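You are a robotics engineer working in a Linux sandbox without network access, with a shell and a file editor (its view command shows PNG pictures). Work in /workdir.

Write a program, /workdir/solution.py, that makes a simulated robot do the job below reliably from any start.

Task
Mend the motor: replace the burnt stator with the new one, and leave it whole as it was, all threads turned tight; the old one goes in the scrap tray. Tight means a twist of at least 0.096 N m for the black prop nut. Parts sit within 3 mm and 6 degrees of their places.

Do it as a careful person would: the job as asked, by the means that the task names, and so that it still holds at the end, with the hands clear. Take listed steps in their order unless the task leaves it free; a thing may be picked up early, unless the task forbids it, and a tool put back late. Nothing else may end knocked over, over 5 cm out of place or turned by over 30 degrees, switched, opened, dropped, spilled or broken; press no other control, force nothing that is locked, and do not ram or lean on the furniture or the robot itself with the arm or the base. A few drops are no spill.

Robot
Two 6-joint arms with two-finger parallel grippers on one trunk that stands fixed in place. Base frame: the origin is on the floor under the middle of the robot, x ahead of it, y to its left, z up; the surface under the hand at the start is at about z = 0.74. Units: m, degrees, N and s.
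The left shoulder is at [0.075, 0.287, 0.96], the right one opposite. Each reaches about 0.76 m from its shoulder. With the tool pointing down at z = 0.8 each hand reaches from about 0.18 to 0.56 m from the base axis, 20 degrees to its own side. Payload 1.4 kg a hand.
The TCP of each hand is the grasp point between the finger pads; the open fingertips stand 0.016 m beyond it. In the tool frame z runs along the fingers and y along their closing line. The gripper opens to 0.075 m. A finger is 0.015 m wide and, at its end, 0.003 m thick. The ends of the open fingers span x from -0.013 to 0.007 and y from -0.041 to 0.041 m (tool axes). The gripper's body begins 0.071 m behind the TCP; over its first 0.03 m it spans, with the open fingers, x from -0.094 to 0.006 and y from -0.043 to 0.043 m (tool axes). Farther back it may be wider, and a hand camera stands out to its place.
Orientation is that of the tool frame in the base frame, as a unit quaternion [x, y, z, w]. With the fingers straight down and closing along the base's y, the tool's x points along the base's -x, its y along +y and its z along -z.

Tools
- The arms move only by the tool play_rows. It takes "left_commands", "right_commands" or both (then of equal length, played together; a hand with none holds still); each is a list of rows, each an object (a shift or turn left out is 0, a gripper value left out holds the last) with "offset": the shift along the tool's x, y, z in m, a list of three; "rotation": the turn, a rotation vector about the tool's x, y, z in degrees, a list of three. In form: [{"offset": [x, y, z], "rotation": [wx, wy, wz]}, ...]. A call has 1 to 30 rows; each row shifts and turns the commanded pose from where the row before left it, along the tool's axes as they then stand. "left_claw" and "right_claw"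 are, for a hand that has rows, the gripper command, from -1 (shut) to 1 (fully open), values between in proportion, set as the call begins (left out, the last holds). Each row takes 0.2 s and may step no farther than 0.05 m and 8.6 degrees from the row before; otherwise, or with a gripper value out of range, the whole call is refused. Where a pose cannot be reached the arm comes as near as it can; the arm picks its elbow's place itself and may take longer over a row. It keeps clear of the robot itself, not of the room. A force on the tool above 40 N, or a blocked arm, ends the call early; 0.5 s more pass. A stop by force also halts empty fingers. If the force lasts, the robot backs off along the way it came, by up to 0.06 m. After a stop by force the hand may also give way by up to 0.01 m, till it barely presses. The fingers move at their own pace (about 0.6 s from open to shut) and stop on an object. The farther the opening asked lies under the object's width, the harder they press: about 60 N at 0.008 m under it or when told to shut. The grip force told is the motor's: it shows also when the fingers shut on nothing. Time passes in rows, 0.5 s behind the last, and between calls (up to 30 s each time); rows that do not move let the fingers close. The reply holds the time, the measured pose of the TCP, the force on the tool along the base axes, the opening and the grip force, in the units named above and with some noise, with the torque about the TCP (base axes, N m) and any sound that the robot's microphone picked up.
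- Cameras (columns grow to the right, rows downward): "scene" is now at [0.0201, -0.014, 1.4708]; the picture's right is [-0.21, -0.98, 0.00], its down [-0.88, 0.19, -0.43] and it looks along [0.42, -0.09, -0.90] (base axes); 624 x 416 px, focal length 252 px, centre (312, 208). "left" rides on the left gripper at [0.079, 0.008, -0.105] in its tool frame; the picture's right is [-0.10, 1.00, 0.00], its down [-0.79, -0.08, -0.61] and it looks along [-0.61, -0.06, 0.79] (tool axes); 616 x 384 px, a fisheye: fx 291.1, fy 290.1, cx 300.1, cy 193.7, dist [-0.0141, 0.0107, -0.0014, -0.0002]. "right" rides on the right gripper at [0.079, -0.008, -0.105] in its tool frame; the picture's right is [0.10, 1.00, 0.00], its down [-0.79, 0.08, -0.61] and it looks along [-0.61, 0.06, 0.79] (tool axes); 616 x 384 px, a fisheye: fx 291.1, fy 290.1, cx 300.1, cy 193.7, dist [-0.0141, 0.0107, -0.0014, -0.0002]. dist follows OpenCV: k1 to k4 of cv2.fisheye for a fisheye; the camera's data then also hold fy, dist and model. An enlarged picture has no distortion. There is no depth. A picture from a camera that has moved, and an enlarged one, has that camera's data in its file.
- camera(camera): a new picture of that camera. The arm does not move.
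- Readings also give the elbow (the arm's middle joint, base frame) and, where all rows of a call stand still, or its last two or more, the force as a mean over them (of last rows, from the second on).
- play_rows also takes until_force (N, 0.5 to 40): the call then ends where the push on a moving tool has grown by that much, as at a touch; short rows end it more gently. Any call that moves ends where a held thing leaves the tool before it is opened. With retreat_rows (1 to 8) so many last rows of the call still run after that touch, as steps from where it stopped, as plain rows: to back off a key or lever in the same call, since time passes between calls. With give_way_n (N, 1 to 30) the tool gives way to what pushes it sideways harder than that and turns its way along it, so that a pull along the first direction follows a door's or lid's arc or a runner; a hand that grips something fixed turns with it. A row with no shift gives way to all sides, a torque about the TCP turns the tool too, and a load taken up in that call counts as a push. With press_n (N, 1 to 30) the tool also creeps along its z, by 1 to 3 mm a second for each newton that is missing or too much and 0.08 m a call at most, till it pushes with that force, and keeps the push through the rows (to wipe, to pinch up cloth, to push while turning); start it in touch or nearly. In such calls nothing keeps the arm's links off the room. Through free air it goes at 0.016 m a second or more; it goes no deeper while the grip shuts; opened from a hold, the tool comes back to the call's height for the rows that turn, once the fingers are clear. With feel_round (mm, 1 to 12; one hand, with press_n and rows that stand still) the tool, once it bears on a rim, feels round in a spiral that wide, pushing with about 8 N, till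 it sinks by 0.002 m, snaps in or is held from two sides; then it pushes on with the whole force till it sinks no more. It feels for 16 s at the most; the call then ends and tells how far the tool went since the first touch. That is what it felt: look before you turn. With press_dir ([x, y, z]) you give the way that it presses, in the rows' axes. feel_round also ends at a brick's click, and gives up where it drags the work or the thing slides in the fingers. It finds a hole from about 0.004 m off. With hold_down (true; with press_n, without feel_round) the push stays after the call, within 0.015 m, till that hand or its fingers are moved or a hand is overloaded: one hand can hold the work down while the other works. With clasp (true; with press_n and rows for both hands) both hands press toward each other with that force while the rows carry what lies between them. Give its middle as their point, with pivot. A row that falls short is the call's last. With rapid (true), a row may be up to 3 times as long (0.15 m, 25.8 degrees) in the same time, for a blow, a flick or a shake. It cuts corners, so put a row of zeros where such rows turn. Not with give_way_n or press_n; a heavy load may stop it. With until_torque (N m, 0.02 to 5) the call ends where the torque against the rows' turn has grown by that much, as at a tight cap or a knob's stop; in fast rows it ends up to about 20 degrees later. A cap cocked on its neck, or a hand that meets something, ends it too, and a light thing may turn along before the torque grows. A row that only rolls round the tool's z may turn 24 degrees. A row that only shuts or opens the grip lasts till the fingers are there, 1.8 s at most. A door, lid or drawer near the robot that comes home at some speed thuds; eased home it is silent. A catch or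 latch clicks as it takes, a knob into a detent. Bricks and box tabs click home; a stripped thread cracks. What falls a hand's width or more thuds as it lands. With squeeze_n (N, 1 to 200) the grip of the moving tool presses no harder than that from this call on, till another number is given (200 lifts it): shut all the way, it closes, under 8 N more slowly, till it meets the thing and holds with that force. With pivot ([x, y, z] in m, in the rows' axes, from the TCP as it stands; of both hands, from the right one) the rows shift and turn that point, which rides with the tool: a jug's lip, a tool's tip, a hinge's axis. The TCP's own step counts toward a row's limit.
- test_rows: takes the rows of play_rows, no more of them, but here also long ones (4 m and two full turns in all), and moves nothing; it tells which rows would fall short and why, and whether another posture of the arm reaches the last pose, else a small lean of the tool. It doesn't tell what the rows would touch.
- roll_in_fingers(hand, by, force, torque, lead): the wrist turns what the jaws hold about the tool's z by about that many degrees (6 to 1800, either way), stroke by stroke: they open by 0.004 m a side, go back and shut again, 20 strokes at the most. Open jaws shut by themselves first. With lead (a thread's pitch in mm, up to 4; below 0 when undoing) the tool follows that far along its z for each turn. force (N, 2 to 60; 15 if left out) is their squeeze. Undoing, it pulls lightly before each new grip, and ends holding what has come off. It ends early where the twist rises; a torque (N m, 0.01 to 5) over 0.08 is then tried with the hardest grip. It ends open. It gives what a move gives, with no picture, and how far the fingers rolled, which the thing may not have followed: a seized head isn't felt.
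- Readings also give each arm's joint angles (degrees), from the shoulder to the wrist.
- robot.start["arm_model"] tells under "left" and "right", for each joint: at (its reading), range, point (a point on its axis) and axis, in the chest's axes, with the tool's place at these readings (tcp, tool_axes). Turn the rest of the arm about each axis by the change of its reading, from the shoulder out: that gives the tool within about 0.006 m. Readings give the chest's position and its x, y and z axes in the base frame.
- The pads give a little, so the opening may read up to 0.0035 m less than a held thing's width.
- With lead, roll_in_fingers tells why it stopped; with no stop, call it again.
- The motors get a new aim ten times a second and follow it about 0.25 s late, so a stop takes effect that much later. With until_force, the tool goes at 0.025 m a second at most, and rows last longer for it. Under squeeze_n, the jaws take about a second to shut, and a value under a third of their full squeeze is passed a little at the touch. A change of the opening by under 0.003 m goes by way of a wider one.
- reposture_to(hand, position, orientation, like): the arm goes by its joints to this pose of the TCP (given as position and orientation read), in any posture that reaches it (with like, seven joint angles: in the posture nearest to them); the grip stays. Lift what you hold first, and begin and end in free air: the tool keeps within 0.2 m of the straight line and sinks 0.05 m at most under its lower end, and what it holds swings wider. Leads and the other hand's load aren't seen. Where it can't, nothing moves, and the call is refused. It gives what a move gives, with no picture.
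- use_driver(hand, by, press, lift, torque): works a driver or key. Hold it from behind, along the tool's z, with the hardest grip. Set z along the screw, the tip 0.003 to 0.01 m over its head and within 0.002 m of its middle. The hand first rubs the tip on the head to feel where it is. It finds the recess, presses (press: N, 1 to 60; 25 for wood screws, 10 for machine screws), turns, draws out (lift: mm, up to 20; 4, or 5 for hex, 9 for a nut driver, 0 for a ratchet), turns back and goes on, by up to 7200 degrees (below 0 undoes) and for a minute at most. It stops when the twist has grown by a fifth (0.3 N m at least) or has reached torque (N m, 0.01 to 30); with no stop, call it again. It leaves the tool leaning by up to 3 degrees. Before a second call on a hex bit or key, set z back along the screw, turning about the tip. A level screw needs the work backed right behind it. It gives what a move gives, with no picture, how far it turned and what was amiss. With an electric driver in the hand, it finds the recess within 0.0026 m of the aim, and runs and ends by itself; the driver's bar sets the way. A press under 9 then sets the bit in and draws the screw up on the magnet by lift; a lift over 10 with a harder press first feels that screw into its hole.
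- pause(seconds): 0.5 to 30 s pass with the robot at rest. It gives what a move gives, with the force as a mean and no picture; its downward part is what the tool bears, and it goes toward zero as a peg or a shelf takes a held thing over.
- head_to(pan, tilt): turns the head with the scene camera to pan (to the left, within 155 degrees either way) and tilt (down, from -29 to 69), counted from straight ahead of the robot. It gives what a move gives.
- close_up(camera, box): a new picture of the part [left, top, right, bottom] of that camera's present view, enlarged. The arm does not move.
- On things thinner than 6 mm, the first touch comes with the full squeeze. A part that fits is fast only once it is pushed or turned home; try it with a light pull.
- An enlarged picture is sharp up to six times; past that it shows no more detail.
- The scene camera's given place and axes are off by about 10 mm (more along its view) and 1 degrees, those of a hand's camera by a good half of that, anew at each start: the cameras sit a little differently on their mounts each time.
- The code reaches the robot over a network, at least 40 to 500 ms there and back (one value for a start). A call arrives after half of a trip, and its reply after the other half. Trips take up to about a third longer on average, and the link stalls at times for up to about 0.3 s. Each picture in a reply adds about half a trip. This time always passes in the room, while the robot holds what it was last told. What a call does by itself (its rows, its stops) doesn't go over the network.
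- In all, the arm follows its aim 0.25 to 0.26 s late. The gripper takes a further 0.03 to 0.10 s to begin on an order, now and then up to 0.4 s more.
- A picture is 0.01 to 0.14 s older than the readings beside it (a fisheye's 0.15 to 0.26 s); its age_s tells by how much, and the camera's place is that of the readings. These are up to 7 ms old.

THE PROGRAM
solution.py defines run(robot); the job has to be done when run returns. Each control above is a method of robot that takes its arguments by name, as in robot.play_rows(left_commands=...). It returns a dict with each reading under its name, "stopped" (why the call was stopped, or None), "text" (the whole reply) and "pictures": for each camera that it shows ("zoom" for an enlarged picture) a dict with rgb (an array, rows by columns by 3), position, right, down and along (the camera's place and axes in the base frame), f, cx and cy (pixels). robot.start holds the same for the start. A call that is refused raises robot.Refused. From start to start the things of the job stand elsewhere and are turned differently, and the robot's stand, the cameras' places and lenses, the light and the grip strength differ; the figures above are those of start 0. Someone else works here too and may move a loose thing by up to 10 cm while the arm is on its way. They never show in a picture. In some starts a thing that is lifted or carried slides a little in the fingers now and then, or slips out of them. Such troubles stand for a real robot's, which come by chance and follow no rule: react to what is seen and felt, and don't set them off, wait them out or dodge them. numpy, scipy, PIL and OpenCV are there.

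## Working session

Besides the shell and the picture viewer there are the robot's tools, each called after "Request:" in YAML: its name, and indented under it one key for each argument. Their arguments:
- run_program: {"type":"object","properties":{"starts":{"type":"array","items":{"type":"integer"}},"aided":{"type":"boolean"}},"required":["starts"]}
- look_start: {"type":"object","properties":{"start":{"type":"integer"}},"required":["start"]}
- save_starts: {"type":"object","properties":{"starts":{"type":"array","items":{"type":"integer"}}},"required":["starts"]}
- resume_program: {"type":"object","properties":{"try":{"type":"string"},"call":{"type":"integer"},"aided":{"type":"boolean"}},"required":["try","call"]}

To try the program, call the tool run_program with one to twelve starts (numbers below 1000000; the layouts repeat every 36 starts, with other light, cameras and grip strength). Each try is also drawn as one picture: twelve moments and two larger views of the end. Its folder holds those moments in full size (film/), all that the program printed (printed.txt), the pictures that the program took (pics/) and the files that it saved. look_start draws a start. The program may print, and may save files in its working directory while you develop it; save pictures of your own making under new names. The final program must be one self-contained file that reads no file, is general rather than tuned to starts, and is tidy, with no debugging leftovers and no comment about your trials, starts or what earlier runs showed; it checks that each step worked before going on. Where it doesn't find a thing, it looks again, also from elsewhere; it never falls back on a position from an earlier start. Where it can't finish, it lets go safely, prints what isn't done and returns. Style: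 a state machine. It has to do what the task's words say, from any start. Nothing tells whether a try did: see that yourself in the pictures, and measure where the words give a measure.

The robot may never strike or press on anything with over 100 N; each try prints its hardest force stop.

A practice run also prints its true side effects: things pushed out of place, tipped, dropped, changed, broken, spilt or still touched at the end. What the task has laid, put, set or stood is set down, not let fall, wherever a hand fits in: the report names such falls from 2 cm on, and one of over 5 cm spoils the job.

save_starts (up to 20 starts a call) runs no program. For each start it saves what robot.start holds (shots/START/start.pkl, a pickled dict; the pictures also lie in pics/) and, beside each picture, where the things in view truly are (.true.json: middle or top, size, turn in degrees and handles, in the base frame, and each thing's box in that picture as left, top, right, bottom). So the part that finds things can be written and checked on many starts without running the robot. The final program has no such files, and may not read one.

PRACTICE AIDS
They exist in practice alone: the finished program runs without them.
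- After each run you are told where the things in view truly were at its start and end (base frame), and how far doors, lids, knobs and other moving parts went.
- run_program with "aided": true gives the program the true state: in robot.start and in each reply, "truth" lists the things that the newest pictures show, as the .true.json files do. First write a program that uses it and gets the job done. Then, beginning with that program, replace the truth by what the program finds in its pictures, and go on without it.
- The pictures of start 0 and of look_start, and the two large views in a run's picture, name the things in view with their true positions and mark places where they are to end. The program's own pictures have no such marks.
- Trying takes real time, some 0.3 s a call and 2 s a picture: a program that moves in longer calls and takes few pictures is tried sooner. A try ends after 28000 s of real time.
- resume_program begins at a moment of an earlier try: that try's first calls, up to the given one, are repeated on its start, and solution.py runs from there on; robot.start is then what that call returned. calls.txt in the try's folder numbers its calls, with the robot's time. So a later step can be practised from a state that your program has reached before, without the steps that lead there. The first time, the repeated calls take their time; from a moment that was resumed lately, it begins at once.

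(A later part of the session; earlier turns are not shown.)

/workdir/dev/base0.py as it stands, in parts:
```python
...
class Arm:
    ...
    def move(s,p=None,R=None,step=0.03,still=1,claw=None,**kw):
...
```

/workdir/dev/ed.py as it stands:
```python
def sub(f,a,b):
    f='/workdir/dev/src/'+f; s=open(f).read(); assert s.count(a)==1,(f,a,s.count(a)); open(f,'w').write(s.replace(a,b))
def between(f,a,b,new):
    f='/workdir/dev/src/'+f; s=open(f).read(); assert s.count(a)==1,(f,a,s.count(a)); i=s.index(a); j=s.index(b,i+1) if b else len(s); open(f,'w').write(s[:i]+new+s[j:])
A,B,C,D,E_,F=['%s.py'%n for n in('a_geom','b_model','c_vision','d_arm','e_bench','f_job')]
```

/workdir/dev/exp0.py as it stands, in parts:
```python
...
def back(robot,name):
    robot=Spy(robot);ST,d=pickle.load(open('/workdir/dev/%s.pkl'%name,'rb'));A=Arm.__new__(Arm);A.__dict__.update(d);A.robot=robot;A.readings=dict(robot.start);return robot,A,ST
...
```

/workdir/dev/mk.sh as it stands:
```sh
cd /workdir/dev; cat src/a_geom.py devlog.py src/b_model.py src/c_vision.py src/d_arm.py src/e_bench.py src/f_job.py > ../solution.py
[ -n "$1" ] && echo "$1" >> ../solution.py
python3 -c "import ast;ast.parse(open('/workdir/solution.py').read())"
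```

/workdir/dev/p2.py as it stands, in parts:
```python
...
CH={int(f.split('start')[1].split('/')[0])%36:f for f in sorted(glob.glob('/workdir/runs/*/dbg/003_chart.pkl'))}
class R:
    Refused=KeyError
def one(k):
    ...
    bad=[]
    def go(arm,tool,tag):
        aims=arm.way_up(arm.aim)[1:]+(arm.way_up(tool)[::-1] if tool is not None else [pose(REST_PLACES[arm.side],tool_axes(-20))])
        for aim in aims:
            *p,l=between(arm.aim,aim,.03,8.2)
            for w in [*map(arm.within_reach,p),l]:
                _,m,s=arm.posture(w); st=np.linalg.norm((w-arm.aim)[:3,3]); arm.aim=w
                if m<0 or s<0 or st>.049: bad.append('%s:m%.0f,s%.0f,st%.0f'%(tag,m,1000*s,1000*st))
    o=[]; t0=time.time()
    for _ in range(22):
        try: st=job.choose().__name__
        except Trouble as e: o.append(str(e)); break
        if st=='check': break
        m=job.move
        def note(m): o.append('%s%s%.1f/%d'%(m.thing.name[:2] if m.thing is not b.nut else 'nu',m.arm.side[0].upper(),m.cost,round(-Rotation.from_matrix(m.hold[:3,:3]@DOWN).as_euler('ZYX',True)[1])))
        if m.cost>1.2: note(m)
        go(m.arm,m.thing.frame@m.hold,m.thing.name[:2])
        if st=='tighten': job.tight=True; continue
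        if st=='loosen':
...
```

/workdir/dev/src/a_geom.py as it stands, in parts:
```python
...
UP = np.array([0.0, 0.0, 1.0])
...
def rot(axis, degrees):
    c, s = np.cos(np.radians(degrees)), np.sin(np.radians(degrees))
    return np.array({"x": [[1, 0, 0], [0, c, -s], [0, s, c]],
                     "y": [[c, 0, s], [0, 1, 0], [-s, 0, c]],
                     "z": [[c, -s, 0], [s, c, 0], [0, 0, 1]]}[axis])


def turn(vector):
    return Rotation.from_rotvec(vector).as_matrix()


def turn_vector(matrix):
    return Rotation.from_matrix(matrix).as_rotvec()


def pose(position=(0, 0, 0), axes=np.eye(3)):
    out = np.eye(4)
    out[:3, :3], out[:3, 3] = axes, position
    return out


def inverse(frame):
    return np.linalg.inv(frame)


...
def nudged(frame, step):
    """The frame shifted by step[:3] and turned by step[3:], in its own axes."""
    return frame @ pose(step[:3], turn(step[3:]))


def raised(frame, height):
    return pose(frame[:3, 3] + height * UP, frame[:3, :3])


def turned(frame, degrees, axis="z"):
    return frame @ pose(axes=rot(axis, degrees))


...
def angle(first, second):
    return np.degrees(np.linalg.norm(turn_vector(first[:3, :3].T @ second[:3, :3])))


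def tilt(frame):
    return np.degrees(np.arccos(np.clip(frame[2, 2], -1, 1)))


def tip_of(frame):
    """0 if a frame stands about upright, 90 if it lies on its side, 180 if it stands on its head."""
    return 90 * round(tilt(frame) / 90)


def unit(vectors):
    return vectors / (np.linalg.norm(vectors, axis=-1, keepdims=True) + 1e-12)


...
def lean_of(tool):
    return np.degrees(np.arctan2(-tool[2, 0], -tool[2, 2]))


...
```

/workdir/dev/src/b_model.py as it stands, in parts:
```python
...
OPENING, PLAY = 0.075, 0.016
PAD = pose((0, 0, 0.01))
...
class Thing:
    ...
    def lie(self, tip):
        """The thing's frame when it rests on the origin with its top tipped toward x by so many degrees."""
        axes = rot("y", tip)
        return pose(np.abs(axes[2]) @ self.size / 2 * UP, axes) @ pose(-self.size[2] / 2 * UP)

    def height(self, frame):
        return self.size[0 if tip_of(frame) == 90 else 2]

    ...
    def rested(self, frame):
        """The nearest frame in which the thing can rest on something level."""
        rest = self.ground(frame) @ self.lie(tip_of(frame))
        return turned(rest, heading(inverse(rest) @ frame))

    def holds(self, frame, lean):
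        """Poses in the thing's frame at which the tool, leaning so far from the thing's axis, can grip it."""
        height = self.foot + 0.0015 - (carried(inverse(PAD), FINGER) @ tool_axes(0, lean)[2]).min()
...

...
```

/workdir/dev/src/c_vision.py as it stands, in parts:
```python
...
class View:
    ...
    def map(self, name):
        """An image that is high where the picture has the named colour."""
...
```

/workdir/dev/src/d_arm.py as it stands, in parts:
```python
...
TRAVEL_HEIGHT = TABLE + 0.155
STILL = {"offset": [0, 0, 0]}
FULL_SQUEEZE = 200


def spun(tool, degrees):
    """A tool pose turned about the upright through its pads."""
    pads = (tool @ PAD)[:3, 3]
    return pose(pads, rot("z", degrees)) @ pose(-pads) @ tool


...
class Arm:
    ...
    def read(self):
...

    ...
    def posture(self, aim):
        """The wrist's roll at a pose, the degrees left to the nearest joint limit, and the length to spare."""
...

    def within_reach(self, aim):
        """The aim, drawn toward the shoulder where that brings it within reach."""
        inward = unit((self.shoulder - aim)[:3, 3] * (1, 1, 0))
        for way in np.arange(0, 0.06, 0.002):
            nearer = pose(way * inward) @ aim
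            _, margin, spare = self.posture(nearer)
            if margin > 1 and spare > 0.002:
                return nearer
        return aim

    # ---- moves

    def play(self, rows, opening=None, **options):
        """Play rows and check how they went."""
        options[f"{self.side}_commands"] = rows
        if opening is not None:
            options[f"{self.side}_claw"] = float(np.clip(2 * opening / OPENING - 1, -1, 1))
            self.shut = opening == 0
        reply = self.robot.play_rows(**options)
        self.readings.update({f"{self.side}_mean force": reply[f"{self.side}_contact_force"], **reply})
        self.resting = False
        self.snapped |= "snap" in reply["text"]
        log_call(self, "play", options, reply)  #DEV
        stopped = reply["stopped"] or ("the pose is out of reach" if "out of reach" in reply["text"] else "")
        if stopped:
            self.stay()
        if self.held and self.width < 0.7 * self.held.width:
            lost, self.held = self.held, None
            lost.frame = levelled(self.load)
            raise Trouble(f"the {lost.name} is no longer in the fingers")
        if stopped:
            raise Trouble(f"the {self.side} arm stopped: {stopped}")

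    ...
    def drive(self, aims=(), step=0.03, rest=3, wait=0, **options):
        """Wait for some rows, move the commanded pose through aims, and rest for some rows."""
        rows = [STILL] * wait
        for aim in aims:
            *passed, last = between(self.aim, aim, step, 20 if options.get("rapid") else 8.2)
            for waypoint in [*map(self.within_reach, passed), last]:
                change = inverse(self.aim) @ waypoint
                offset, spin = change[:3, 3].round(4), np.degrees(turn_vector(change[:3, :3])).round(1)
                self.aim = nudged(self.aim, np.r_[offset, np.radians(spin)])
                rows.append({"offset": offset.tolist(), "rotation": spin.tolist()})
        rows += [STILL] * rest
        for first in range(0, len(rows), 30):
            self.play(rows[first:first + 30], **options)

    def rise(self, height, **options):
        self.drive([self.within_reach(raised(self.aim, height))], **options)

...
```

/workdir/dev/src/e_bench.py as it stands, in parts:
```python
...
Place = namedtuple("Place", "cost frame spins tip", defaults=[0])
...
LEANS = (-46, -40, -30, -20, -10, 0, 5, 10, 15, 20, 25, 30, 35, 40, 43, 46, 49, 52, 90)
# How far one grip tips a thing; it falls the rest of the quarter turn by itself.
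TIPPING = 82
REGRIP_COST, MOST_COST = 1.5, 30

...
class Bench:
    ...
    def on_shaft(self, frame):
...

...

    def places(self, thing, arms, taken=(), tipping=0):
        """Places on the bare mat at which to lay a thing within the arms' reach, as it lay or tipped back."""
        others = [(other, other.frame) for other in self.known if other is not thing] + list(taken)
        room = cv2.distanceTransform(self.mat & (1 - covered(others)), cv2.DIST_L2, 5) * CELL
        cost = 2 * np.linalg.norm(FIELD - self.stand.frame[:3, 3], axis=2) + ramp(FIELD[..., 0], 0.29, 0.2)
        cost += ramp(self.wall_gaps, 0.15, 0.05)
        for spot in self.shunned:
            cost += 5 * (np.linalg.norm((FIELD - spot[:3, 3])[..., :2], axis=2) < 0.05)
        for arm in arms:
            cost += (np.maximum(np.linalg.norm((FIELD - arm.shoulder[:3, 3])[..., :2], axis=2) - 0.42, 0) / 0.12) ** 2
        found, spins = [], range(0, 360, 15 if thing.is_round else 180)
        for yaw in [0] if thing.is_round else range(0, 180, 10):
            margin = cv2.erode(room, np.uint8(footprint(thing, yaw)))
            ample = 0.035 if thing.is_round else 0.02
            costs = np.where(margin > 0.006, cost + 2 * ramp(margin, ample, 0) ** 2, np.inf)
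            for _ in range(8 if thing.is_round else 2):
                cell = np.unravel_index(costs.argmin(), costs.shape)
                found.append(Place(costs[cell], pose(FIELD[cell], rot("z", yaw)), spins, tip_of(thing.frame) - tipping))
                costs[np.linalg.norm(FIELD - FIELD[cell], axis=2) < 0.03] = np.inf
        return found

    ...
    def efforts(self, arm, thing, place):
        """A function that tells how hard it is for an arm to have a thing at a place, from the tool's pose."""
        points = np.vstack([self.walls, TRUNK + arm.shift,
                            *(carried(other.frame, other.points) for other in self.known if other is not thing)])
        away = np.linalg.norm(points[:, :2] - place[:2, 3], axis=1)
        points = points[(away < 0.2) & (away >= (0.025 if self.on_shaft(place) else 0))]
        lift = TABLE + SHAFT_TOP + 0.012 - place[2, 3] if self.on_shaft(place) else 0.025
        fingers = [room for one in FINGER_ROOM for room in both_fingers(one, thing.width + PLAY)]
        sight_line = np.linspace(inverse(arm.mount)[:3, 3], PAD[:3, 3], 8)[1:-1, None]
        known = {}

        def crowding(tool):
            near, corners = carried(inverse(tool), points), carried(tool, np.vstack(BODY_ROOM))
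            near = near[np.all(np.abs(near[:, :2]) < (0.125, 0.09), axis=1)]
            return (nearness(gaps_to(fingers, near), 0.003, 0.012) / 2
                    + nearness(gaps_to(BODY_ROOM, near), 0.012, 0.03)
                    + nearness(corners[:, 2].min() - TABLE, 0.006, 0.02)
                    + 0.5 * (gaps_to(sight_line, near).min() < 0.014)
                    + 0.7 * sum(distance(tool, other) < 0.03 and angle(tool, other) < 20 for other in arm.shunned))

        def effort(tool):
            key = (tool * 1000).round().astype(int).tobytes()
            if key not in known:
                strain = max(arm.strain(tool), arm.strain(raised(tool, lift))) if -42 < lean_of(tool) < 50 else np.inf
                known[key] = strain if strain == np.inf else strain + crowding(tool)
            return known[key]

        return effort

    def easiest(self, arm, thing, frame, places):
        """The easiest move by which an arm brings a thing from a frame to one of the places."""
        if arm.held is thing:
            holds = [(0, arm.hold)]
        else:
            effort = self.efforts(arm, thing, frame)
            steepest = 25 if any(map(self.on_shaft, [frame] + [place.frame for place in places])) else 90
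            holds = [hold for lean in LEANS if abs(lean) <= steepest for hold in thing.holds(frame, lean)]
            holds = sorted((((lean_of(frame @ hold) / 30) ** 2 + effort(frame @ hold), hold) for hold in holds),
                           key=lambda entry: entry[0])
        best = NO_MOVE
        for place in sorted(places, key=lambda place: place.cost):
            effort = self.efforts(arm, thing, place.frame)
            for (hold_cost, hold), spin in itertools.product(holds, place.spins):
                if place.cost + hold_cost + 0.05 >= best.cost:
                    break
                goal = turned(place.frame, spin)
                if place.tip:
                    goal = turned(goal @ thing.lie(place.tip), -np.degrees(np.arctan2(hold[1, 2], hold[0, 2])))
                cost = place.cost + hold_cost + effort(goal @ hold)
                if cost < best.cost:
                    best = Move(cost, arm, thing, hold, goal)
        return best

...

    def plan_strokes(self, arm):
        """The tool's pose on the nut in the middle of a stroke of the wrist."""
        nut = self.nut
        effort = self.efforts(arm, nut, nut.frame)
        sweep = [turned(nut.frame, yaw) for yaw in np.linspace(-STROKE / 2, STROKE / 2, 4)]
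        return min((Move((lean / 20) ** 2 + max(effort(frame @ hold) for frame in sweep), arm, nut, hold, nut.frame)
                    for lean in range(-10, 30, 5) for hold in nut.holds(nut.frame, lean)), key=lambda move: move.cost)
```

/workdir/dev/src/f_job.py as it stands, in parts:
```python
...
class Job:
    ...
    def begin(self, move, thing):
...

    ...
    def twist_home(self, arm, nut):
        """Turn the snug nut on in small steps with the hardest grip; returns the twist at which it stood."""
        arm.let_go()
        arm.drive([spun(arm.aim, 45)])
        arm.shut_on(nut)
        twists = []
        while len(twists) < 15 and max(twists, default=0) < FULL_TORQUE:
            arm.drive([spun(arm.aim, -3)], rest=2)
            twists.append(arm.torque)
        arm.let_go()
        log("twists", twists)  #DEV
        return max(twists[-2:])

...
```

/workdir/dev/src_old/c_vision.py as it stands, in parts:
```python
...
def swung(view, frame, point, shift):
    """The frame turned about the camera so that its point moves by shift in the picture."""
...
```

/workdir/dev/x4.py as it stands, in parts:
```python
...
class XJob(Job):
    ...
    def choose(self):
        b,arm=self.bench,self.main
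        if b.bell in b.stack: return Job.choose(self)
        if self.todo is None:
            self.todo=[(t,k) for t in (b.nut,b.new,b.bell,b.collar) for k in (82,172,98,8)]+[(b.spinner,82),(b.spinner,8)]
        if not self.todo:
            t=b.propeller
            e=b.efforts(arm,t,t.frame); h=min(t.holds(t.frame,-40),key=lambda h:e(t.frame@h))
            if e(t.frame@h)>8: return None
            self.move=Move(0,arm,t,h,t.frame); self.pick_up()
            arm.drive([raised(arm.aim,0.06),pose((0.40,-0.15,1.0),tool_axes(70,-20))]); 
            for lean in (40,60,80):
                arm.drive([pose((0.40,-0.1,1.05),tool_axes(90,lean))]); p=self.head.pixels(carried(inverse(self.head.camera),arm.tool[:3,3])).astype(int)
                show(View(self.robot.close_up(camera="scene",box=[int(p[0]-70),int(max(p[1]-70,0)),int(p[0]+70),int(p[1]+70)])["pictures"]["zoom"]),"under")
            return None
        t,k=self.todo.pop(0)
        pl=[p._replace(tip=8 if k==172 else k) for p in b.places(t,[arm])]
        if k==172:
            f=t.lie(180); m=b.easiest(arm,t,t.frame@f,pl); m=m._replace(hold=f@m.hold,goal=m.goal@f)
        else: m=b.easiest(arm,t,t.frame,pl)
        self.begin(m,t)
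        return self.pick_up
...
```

View /tmp/m.png

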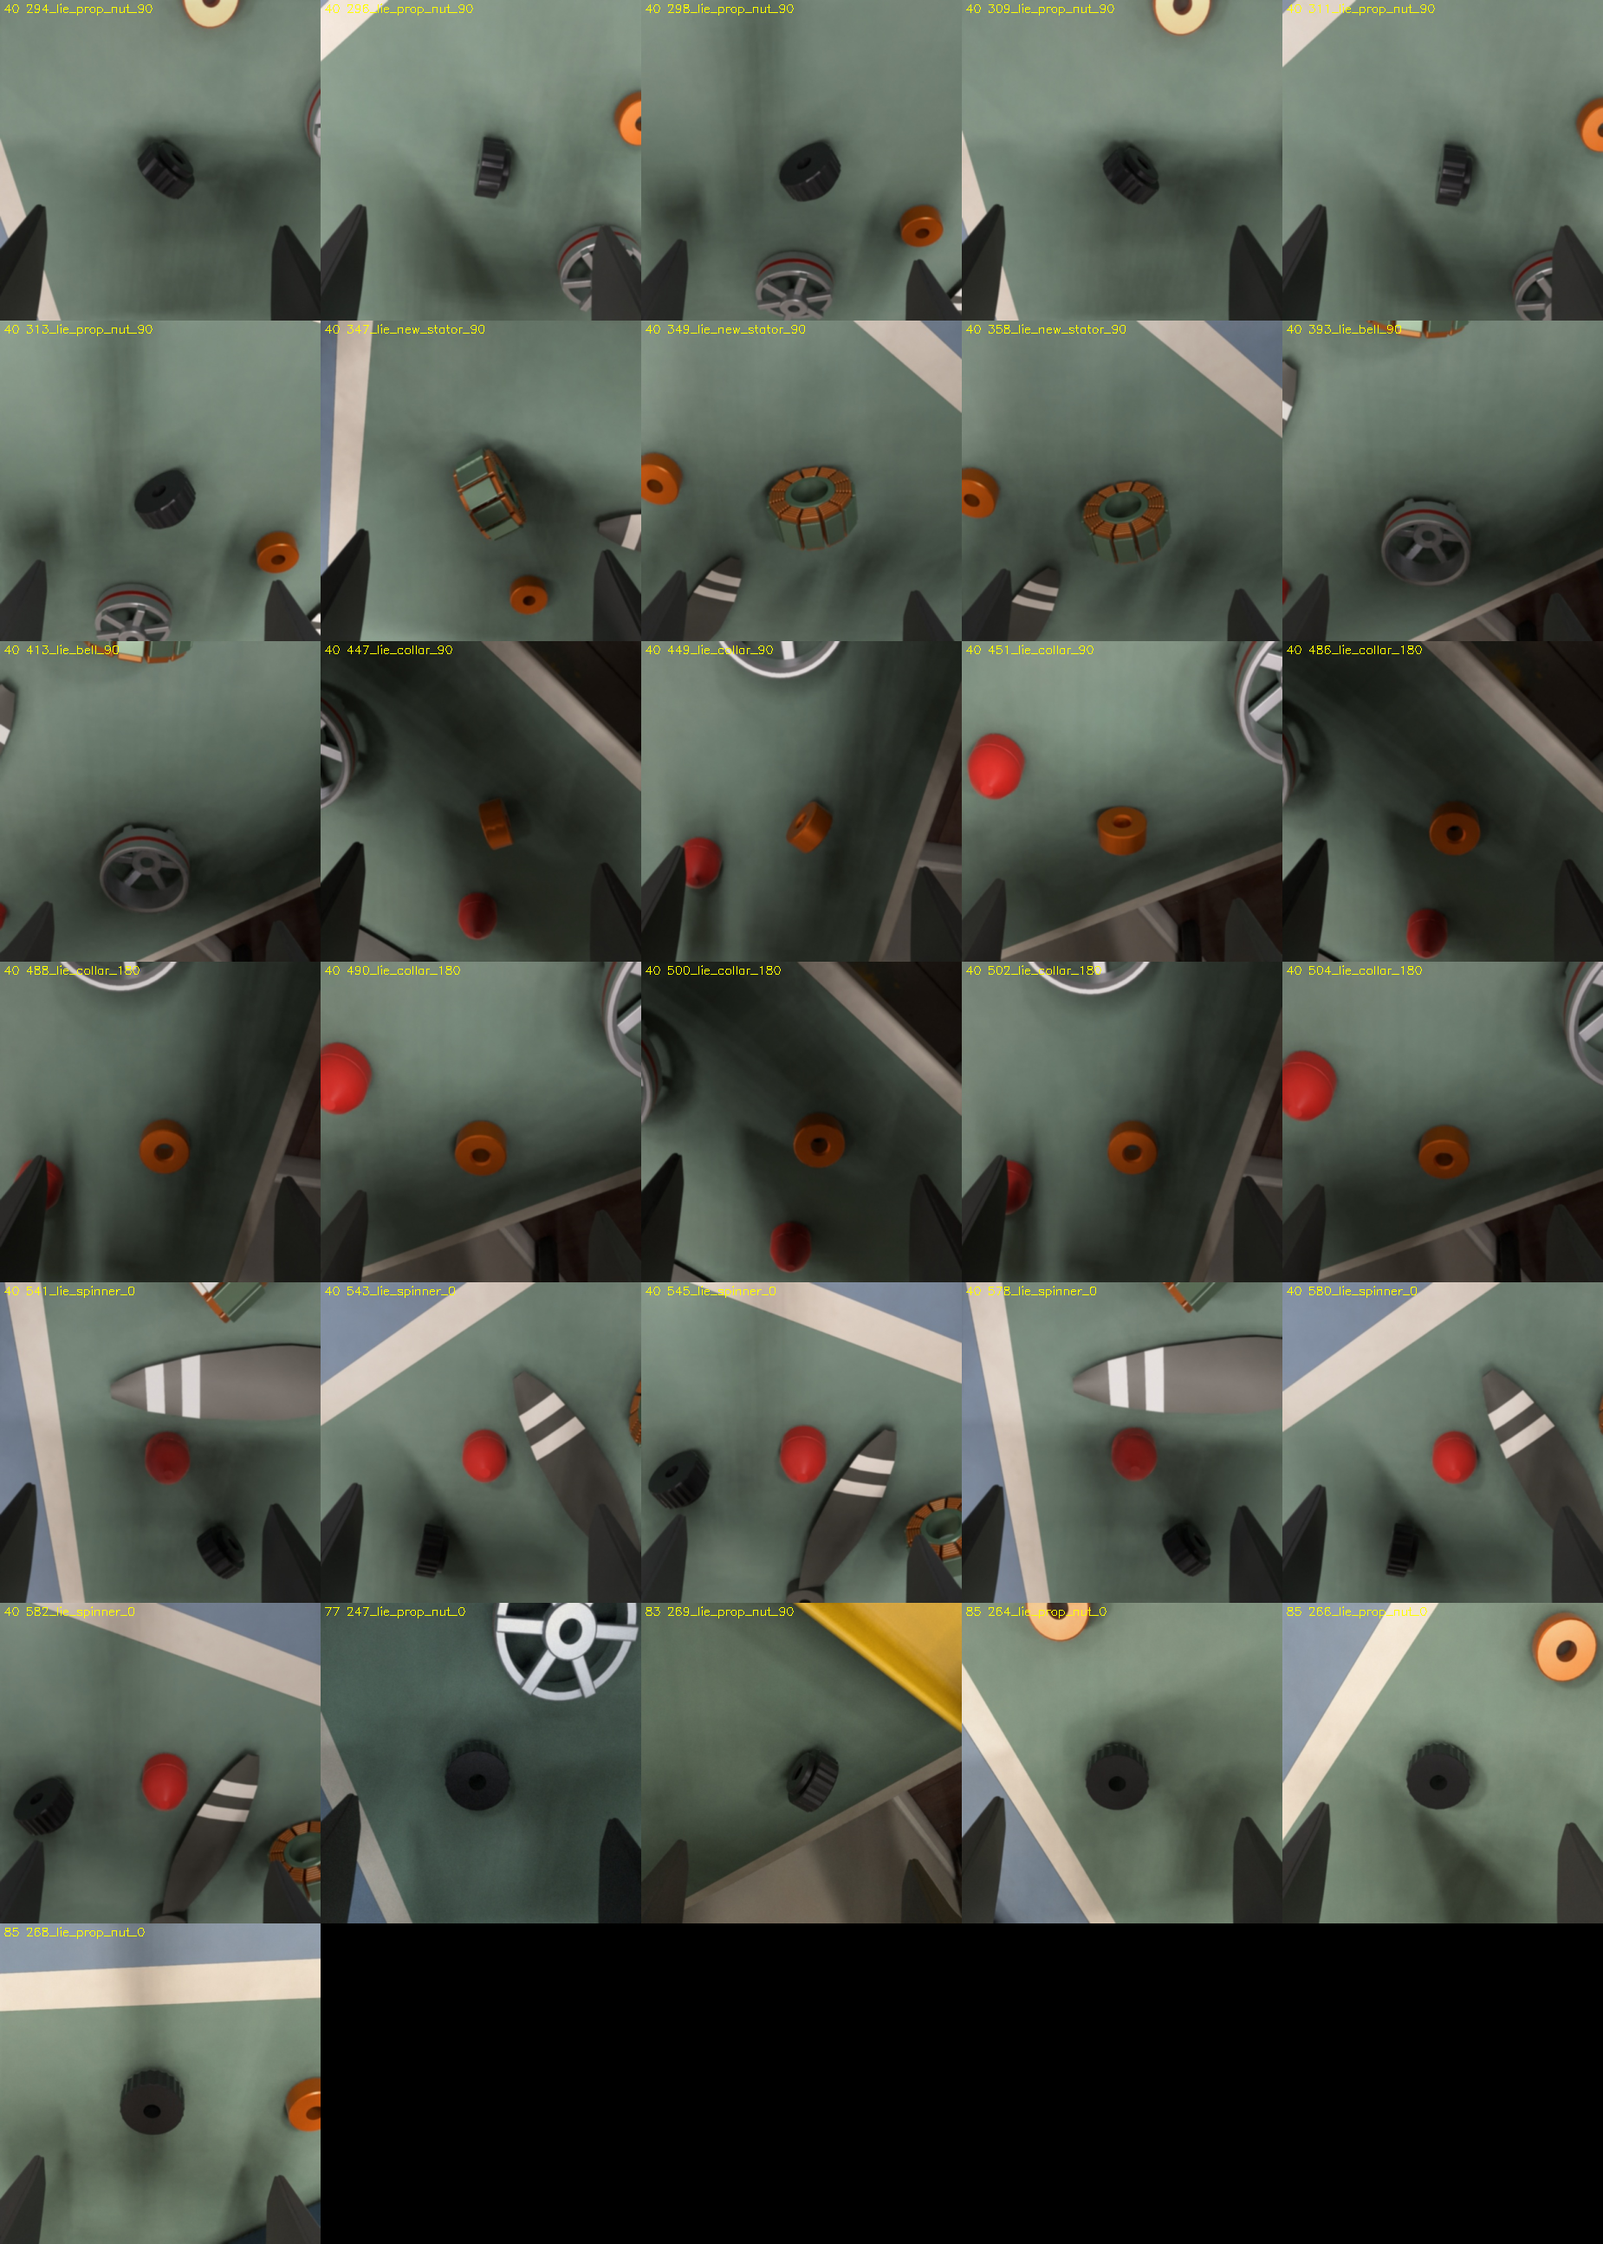

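```bash
cd /workdir/dev; awk '/MOVE collar.* tip /{f=1} f' ../runs/030_start40/log.txt | grep -E "MOVE|TROUBLE|XX|floor|TRUTH|out of reach" | awk '/TRUTH/{t=$0;next}{if(t!="")print t;t="";print}' | sed -E 's/  +/ /g; s/ goal.*//; s/ t [0-9].*can://' | cut -c1-140; cat > /tmp/e.py <<'E'
from ed import *
between(D,'    def within_reach','    # ---- moves','''    def within_reach(self, aim):
        """The aim, drawn toward the shoulder or with the fingers swung outward as far as it takes to reach it."""
        inward = unit((self.shoulder - aim)[:3, 3] * (1, 1, 0))
        for way, (draw, swing) in itertools.product(np.arange(0, 0.15, 0.002), ((1, 0), (0, 6), (1, 6))):
            eased = pose(way * draw * inward) @ swung(aim, turn(way * swing * np.cross(UP, inward)))
            _, margin, spare = self.posture(eased)
            if margin > 1 and spare > 0.002:
                return eased
        return aim

''')
sub(D,'''def spun(tool, degrees):
    """A tool pose turned about the upright through its pads."""
    pads = (tool @ PAD)[:3, 3]
    return pose(pads, rot("z", degrees)) @ pose(-pads) @ tool''','''def swung(tool, rotation):
    """A tool pose turned about its pads."""
    pads = (tool @ PAD)[:3, 3]
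    return pose(pads, rotation) @ pose(-pads) @ tool''')
sub(F,'spun(arm.aim, 45)','swung(arm.aim, rot("z", 45))')
sub(F,'spun(arm.aim, -3)','swung(arm.aim, rot("z", -3))')
between(D,'    def play(self','        self.readings.update({f"{self.side}_mean force"','''    def play(self, waypoints, opening=None, **options):
        """Move the commanded pose through waypoints that are a row apart, and check how it went."""
        aim, rows = self.aim, []
        for waypoint in waypoints:
            change = inverse(aim) @ waypoint
            offset, spin = change[:3, 3].round(4), np.degrees(turn_vector(change[:3, :3])).round(1)
            if np.abs(offset).max() < 0.00015 and np.abs(spin).max() < 0.15:
                offset = spin = np.zeros(3)
            aim = nudged(aim, np.r_[offset, np.radians(spin)])
            rows.append({"offset": offset.tolist(), "rotation": spin.tolist()})
        options[f"{self.side}_commands"] = rows
        if opening is not None:
            options[f"{self.side}_claw"] = float(np.clip(2 * opening / OPENING - 1, -1, 1))
        reply = self.robot.play_rows(**options)
        self.aim, self.shut = aim, self.shut if opening is None else opening == 0
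''')
between(D,'''        rows = [STILL] * wait''','    def rise(','''        step_turn = 20 if options.get("rapid") else 8.2
        way = [self.aim] * (1 + wait)
        for aim in aims:
            *passed, last = between(way[-1], aim, step, step_turn)
            for waypoint in [*map(self.within_reach, passed), last]:
                way += between(way[-1], waypoint, 0.045, step_turn + 0.1)
        way += way[-1:] * rest
        for first in range(1, len(way), 30):
            self.play(way[first:first + 30], **options)

''')
sub(D,'''STILL = {"offset": [0, 0, 0]}\n''','')
sub(E_,'if self.on_shaft(place) else 0.025\n','if self.on_shaft(place) else thing.height(place) + 0.018\n')
sub(E_,'''    def places(self, thing, arms, taken=(), tipping=0):
        """Places on the bare mat at which to lay a thing within the arms' reach, as it lay or tipped back."""''','''    def places(self, thing, arms, taken=(), count=8):
        """Places on the bare mat at which to lay a thing within the arms' reach, the way up that it lay."""''')
sub(E_,'tip_of(thing.frame) - tipping))','tip_of(thing.frame)))')
sub(E_,'range(8 if thing.is_round else 2)','range(count if thing.is_round else 2)')
sub(E_,'''            effort = self.efforts(arm, thing, place.frame)
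            for (hold_cost''','''            if place.cost + holds[0][0] >= best.cost:
                break
            effort = self.efforts(arm, thing, place.frame)
            for (hold_cost''')
sub(E_,'''    def plan_strokes(self''','''    def plan_righting(self, arm, thing):
        """How to tip a fallen part a quarter turn toward upright, or first to lay it where there is room for that."""
        def places(tip):
            for place in self.places(thing, [arm], count=30):
                effort = self.efforts(arm, thing, place.frame)
                for spin in place.spins:
                    frame = thing.rested(turned(place.frame, spin) @ thing.lie(tip))
                    grips = [effort(frame @ hold) for lean in TIPPING_LEANS[tip_of(frame)]
                             for hold in thing.holds(frame, lean)]
                    yield Place(place.cost + min(grips, default=0), place.frame, [spin], tip)

        tip = tip_of(thing.frame)
        # A part falls the last few degrees by itself, but the bell stays on its edge only if it is set square.
        onward = tip - (90 if thing is self.bell and tip == 180 else 82)
        tipping, shifting = (self.easiest(arm, thing, thing.frame, list(places(goal))) for goal in (onward, tip))
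        return min(tipping, shifting._replace(cost=shifting.cost + 3 * REGRIP_COST), key=lambda move: move.cost)

    def plan_strokes(self''')
sub(E_,'''# How far one grip tips a thing; it falls the rest of the quarter turn by itself.
TIPPING = 82
''','''TIPPING_LEANS = {0: (), 90: (-46, 52), 180: (-40, 43)}
''')
E
./py /tmp/e.py; cat > /tmp/e2.py <<'E'
s=open('x4.py').read()
a=s.index("        t,k=self.todo.pop(0)"); b=s.index("        self.begin(m,t)")
s=s[:a]+'''        t,k=self.todo[0]; self.n=getattr(self,'n',0)+1
        if tip_of(t.frame)==k or self.n>4: self.todo.pop(0); self.n=0; return self.choose
        if k:
            f=t.lie(180); t.frame=t.frame@f; m=b.plan_righting(arm,t); t.frame=t.frame@f
            if m.arm: m=m._replace(hold=f@m.hold,goal=m.goal@f)
        else: m=b.plan_righting(arm,t)
        self.move=self.move._replace(thing=t)
'''+s[b:]
s=s.replace("for t in (b.nut,b.new,b.bell,b.collar) for k in (82,172,98,8)]+[(b.spinner,82),(b.spinner,8)]","for t in (b.nut,b.new,b.bell) for k in (180,0)]+[(b.spinner,90),(b.spinner,0),(b.collar,90),(b.collar,0)]")
open('x4.py','w').write(s)
s=open('p2.py').read()
s=s.replace("        try: st=job.choose()","""        if FLIP and b.stack==[b.burnt]:
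            for t in (b.nut,b.bell,b.new):
                t.frame=t.frame@t.lie(180); o.append('|'+t.name[:3])
                for _ in range(5):
                    if not tip_of(t.frame): break
                    m=b.plan_righting(job.main,t)
                    if not m.arm: o.append('none'); break
                    o.append('%.1f/%.0f>%.0f'%(m.cost,lean_of(t.frame@m.hold),tilt(m.goal)))
                    go(m.arm,raised(t.frame@m.hold,t.height(t.frame)+.035),'a'); go(m.arm,t.frame@m.hold,'a'); go(m.arm,raised(m.goal,.07)@m.hold,'b'); go(m.arm,None,'w'); t.frame=t.rested(m.goal)
            break
        try: st=job.choose()""").replace("class R:","FLIP=os.environ.get('FLIP')\nclass R:")
a=s.index("        for aim in aims:");b=s.index("    o=[]; t0")
s=s[:a]+'''        def play(ws,**k):
            for w in ws:
                _,m,s=arm.posture(w); st=np.linalg.norm((w-arm.aim)[:3,3]); an=angle(w,arm.aim); arm.aim=w
                if m<0 or s<0 or st>.049 or an>8.45: bad.append('%s:m%.0f,s%.0f,st%.0f,%.1f'%(tag,m,1000*s,1000*st,an))
        arm.play=play; arm.drive(aims)
'''+s[b:]
open('p2.py','w').write(s)
E
python3 /tmp/e2.py; sh mk.sh; FLIP=1 ./py p2.py 0 3 4 5 11 13 16 33
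```

```text
[415] MOVE collar right cost 2.93 lean 43 tip 0>82 yaws [45, 105]
[423] floor 0.5
[441] TRUTH orange collar [0.292, -0.062] [0.737, 0.764] yaw -159.0 tilt 83
[441] floor 3.8
[442] TRUTH orange collar [0.294, -0.06] [0.737, 0.762] yaw -166.0 tilt 90
[453] MOVE collar right cost 7.71 lean 44 tip 90>172 yaws [105, 105]
[461] floor 1.3
[478] TRUTH orange collar [0.292, -0.058] [0.739, 0.755] yaw 138.0 tilt 163
[480] floor 2.2
[481] TRUTH orange collar [0.292, -0.057] [0.74, 0.749] yaw 137.0 tilt 180
[492] MOVE collar right cost 3.40 lean -40 tip 180>98 yaws [106, 60]
[497] floor 8.0
[497] TROUBLE the fingers met something on their way down beside the collar
[506] MOVE spinner right cost 3.13 lean 43 tip 0>82 yaws [-29, 120]
[507] TRUTH long propeller [0.35, -0.198] [0.74, 0.75] yaw -39.0 tilt 0
[514] floor 2.2
[524] TRUTH red spinner [0.299, -0.048] [0.878, 0.905] yaw 13.0 tilt 75
 .524 r 10 row 2 (row 2: the arm would meet the other arm; short by 0.007 m and 6.0 degrees)
[525] TROUBLE the right arm stopped: the pose is out of reach
[525] MOVE spinner right cost 0.82 lean 43 yaws [-28, 60]
[534] TRUTH red spinner [0.307, -0.287] [0.74, 0.76] yaw -47.0 tilt 0
[535] floor 0.0
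[537] TRUTH long propeller [0.35, -0.198] [0.74, 0.75] yaw -43.0 tilt 0
[547] MOVE spinner right cost 1.02 lean 10 tip 0>8 yaws [-14, 105]
[555] floor 0.5
[570] TRUTH red spinner [0.308, -0.285] [0.74, 0.763] yaw 71.0 tilt 7
[572] floor -1.8
0 62s nuR1.2/0 coR1.4/5 |pro 6.8/-10>180 6.6/5>180 6.6/5>180 6.6/5>180 6.6/5>180 |bel 6.9/49>90 4.4/44>8 |new 8.1/20>180 8.1/20>180 8.1/20>180 8.1/20>180 8.1/20>180 
3 29s coR1.2/10 beR1.4/15 |pro 5.3/43>98 4.4/44>8 |bel 7.1/25>180 7.1/25>180 7.1/25>180 7.1/25>180 7.1/25>180 |new 5.7/43>98 5.2/44>8 
4 23s |pro 3.0/43>98 2.9/-38>8 |bel 4.6/49>90 2.7/-38>8 |new 3.8/43>98 3.5/44>8 
5 27s |pro 5.8/-40>98 3.1/-38>8 |bel 7.1/-20>180 7.1/49>90 4.3/-38>8 |new 6.6/46>98 3.6/-38>8 
11 40s |pro 5.2/43>98 4.9/44>8 |bel 6.3/15>180 6.4/15>180 6.4/15>180 6.4/15>180 6.4/15>180 |new 5.8/43>98 4.7/44>8 
13 45s |pro 3.9/43>98 3.5/44>8 |bel 5.7/5>180 5.7/0>180 5.7/-0>180 5.7/0>180 5.7/-0>180 |new 4.4/43>98 4.0/-38>8 
16 30s |pro 3.2/43>98 3.1/44>8 |bel 5.5/-0>180 5.2/49>90 3.9/44>8 |new 4.1/43>98 4.2/44>8 
33 25s |pro 3.9/-40>98 2.5/-38>8 |bel 5.5/49>90 3.9/44>8 |new 5.3/46>98 4.0/44>8 
```

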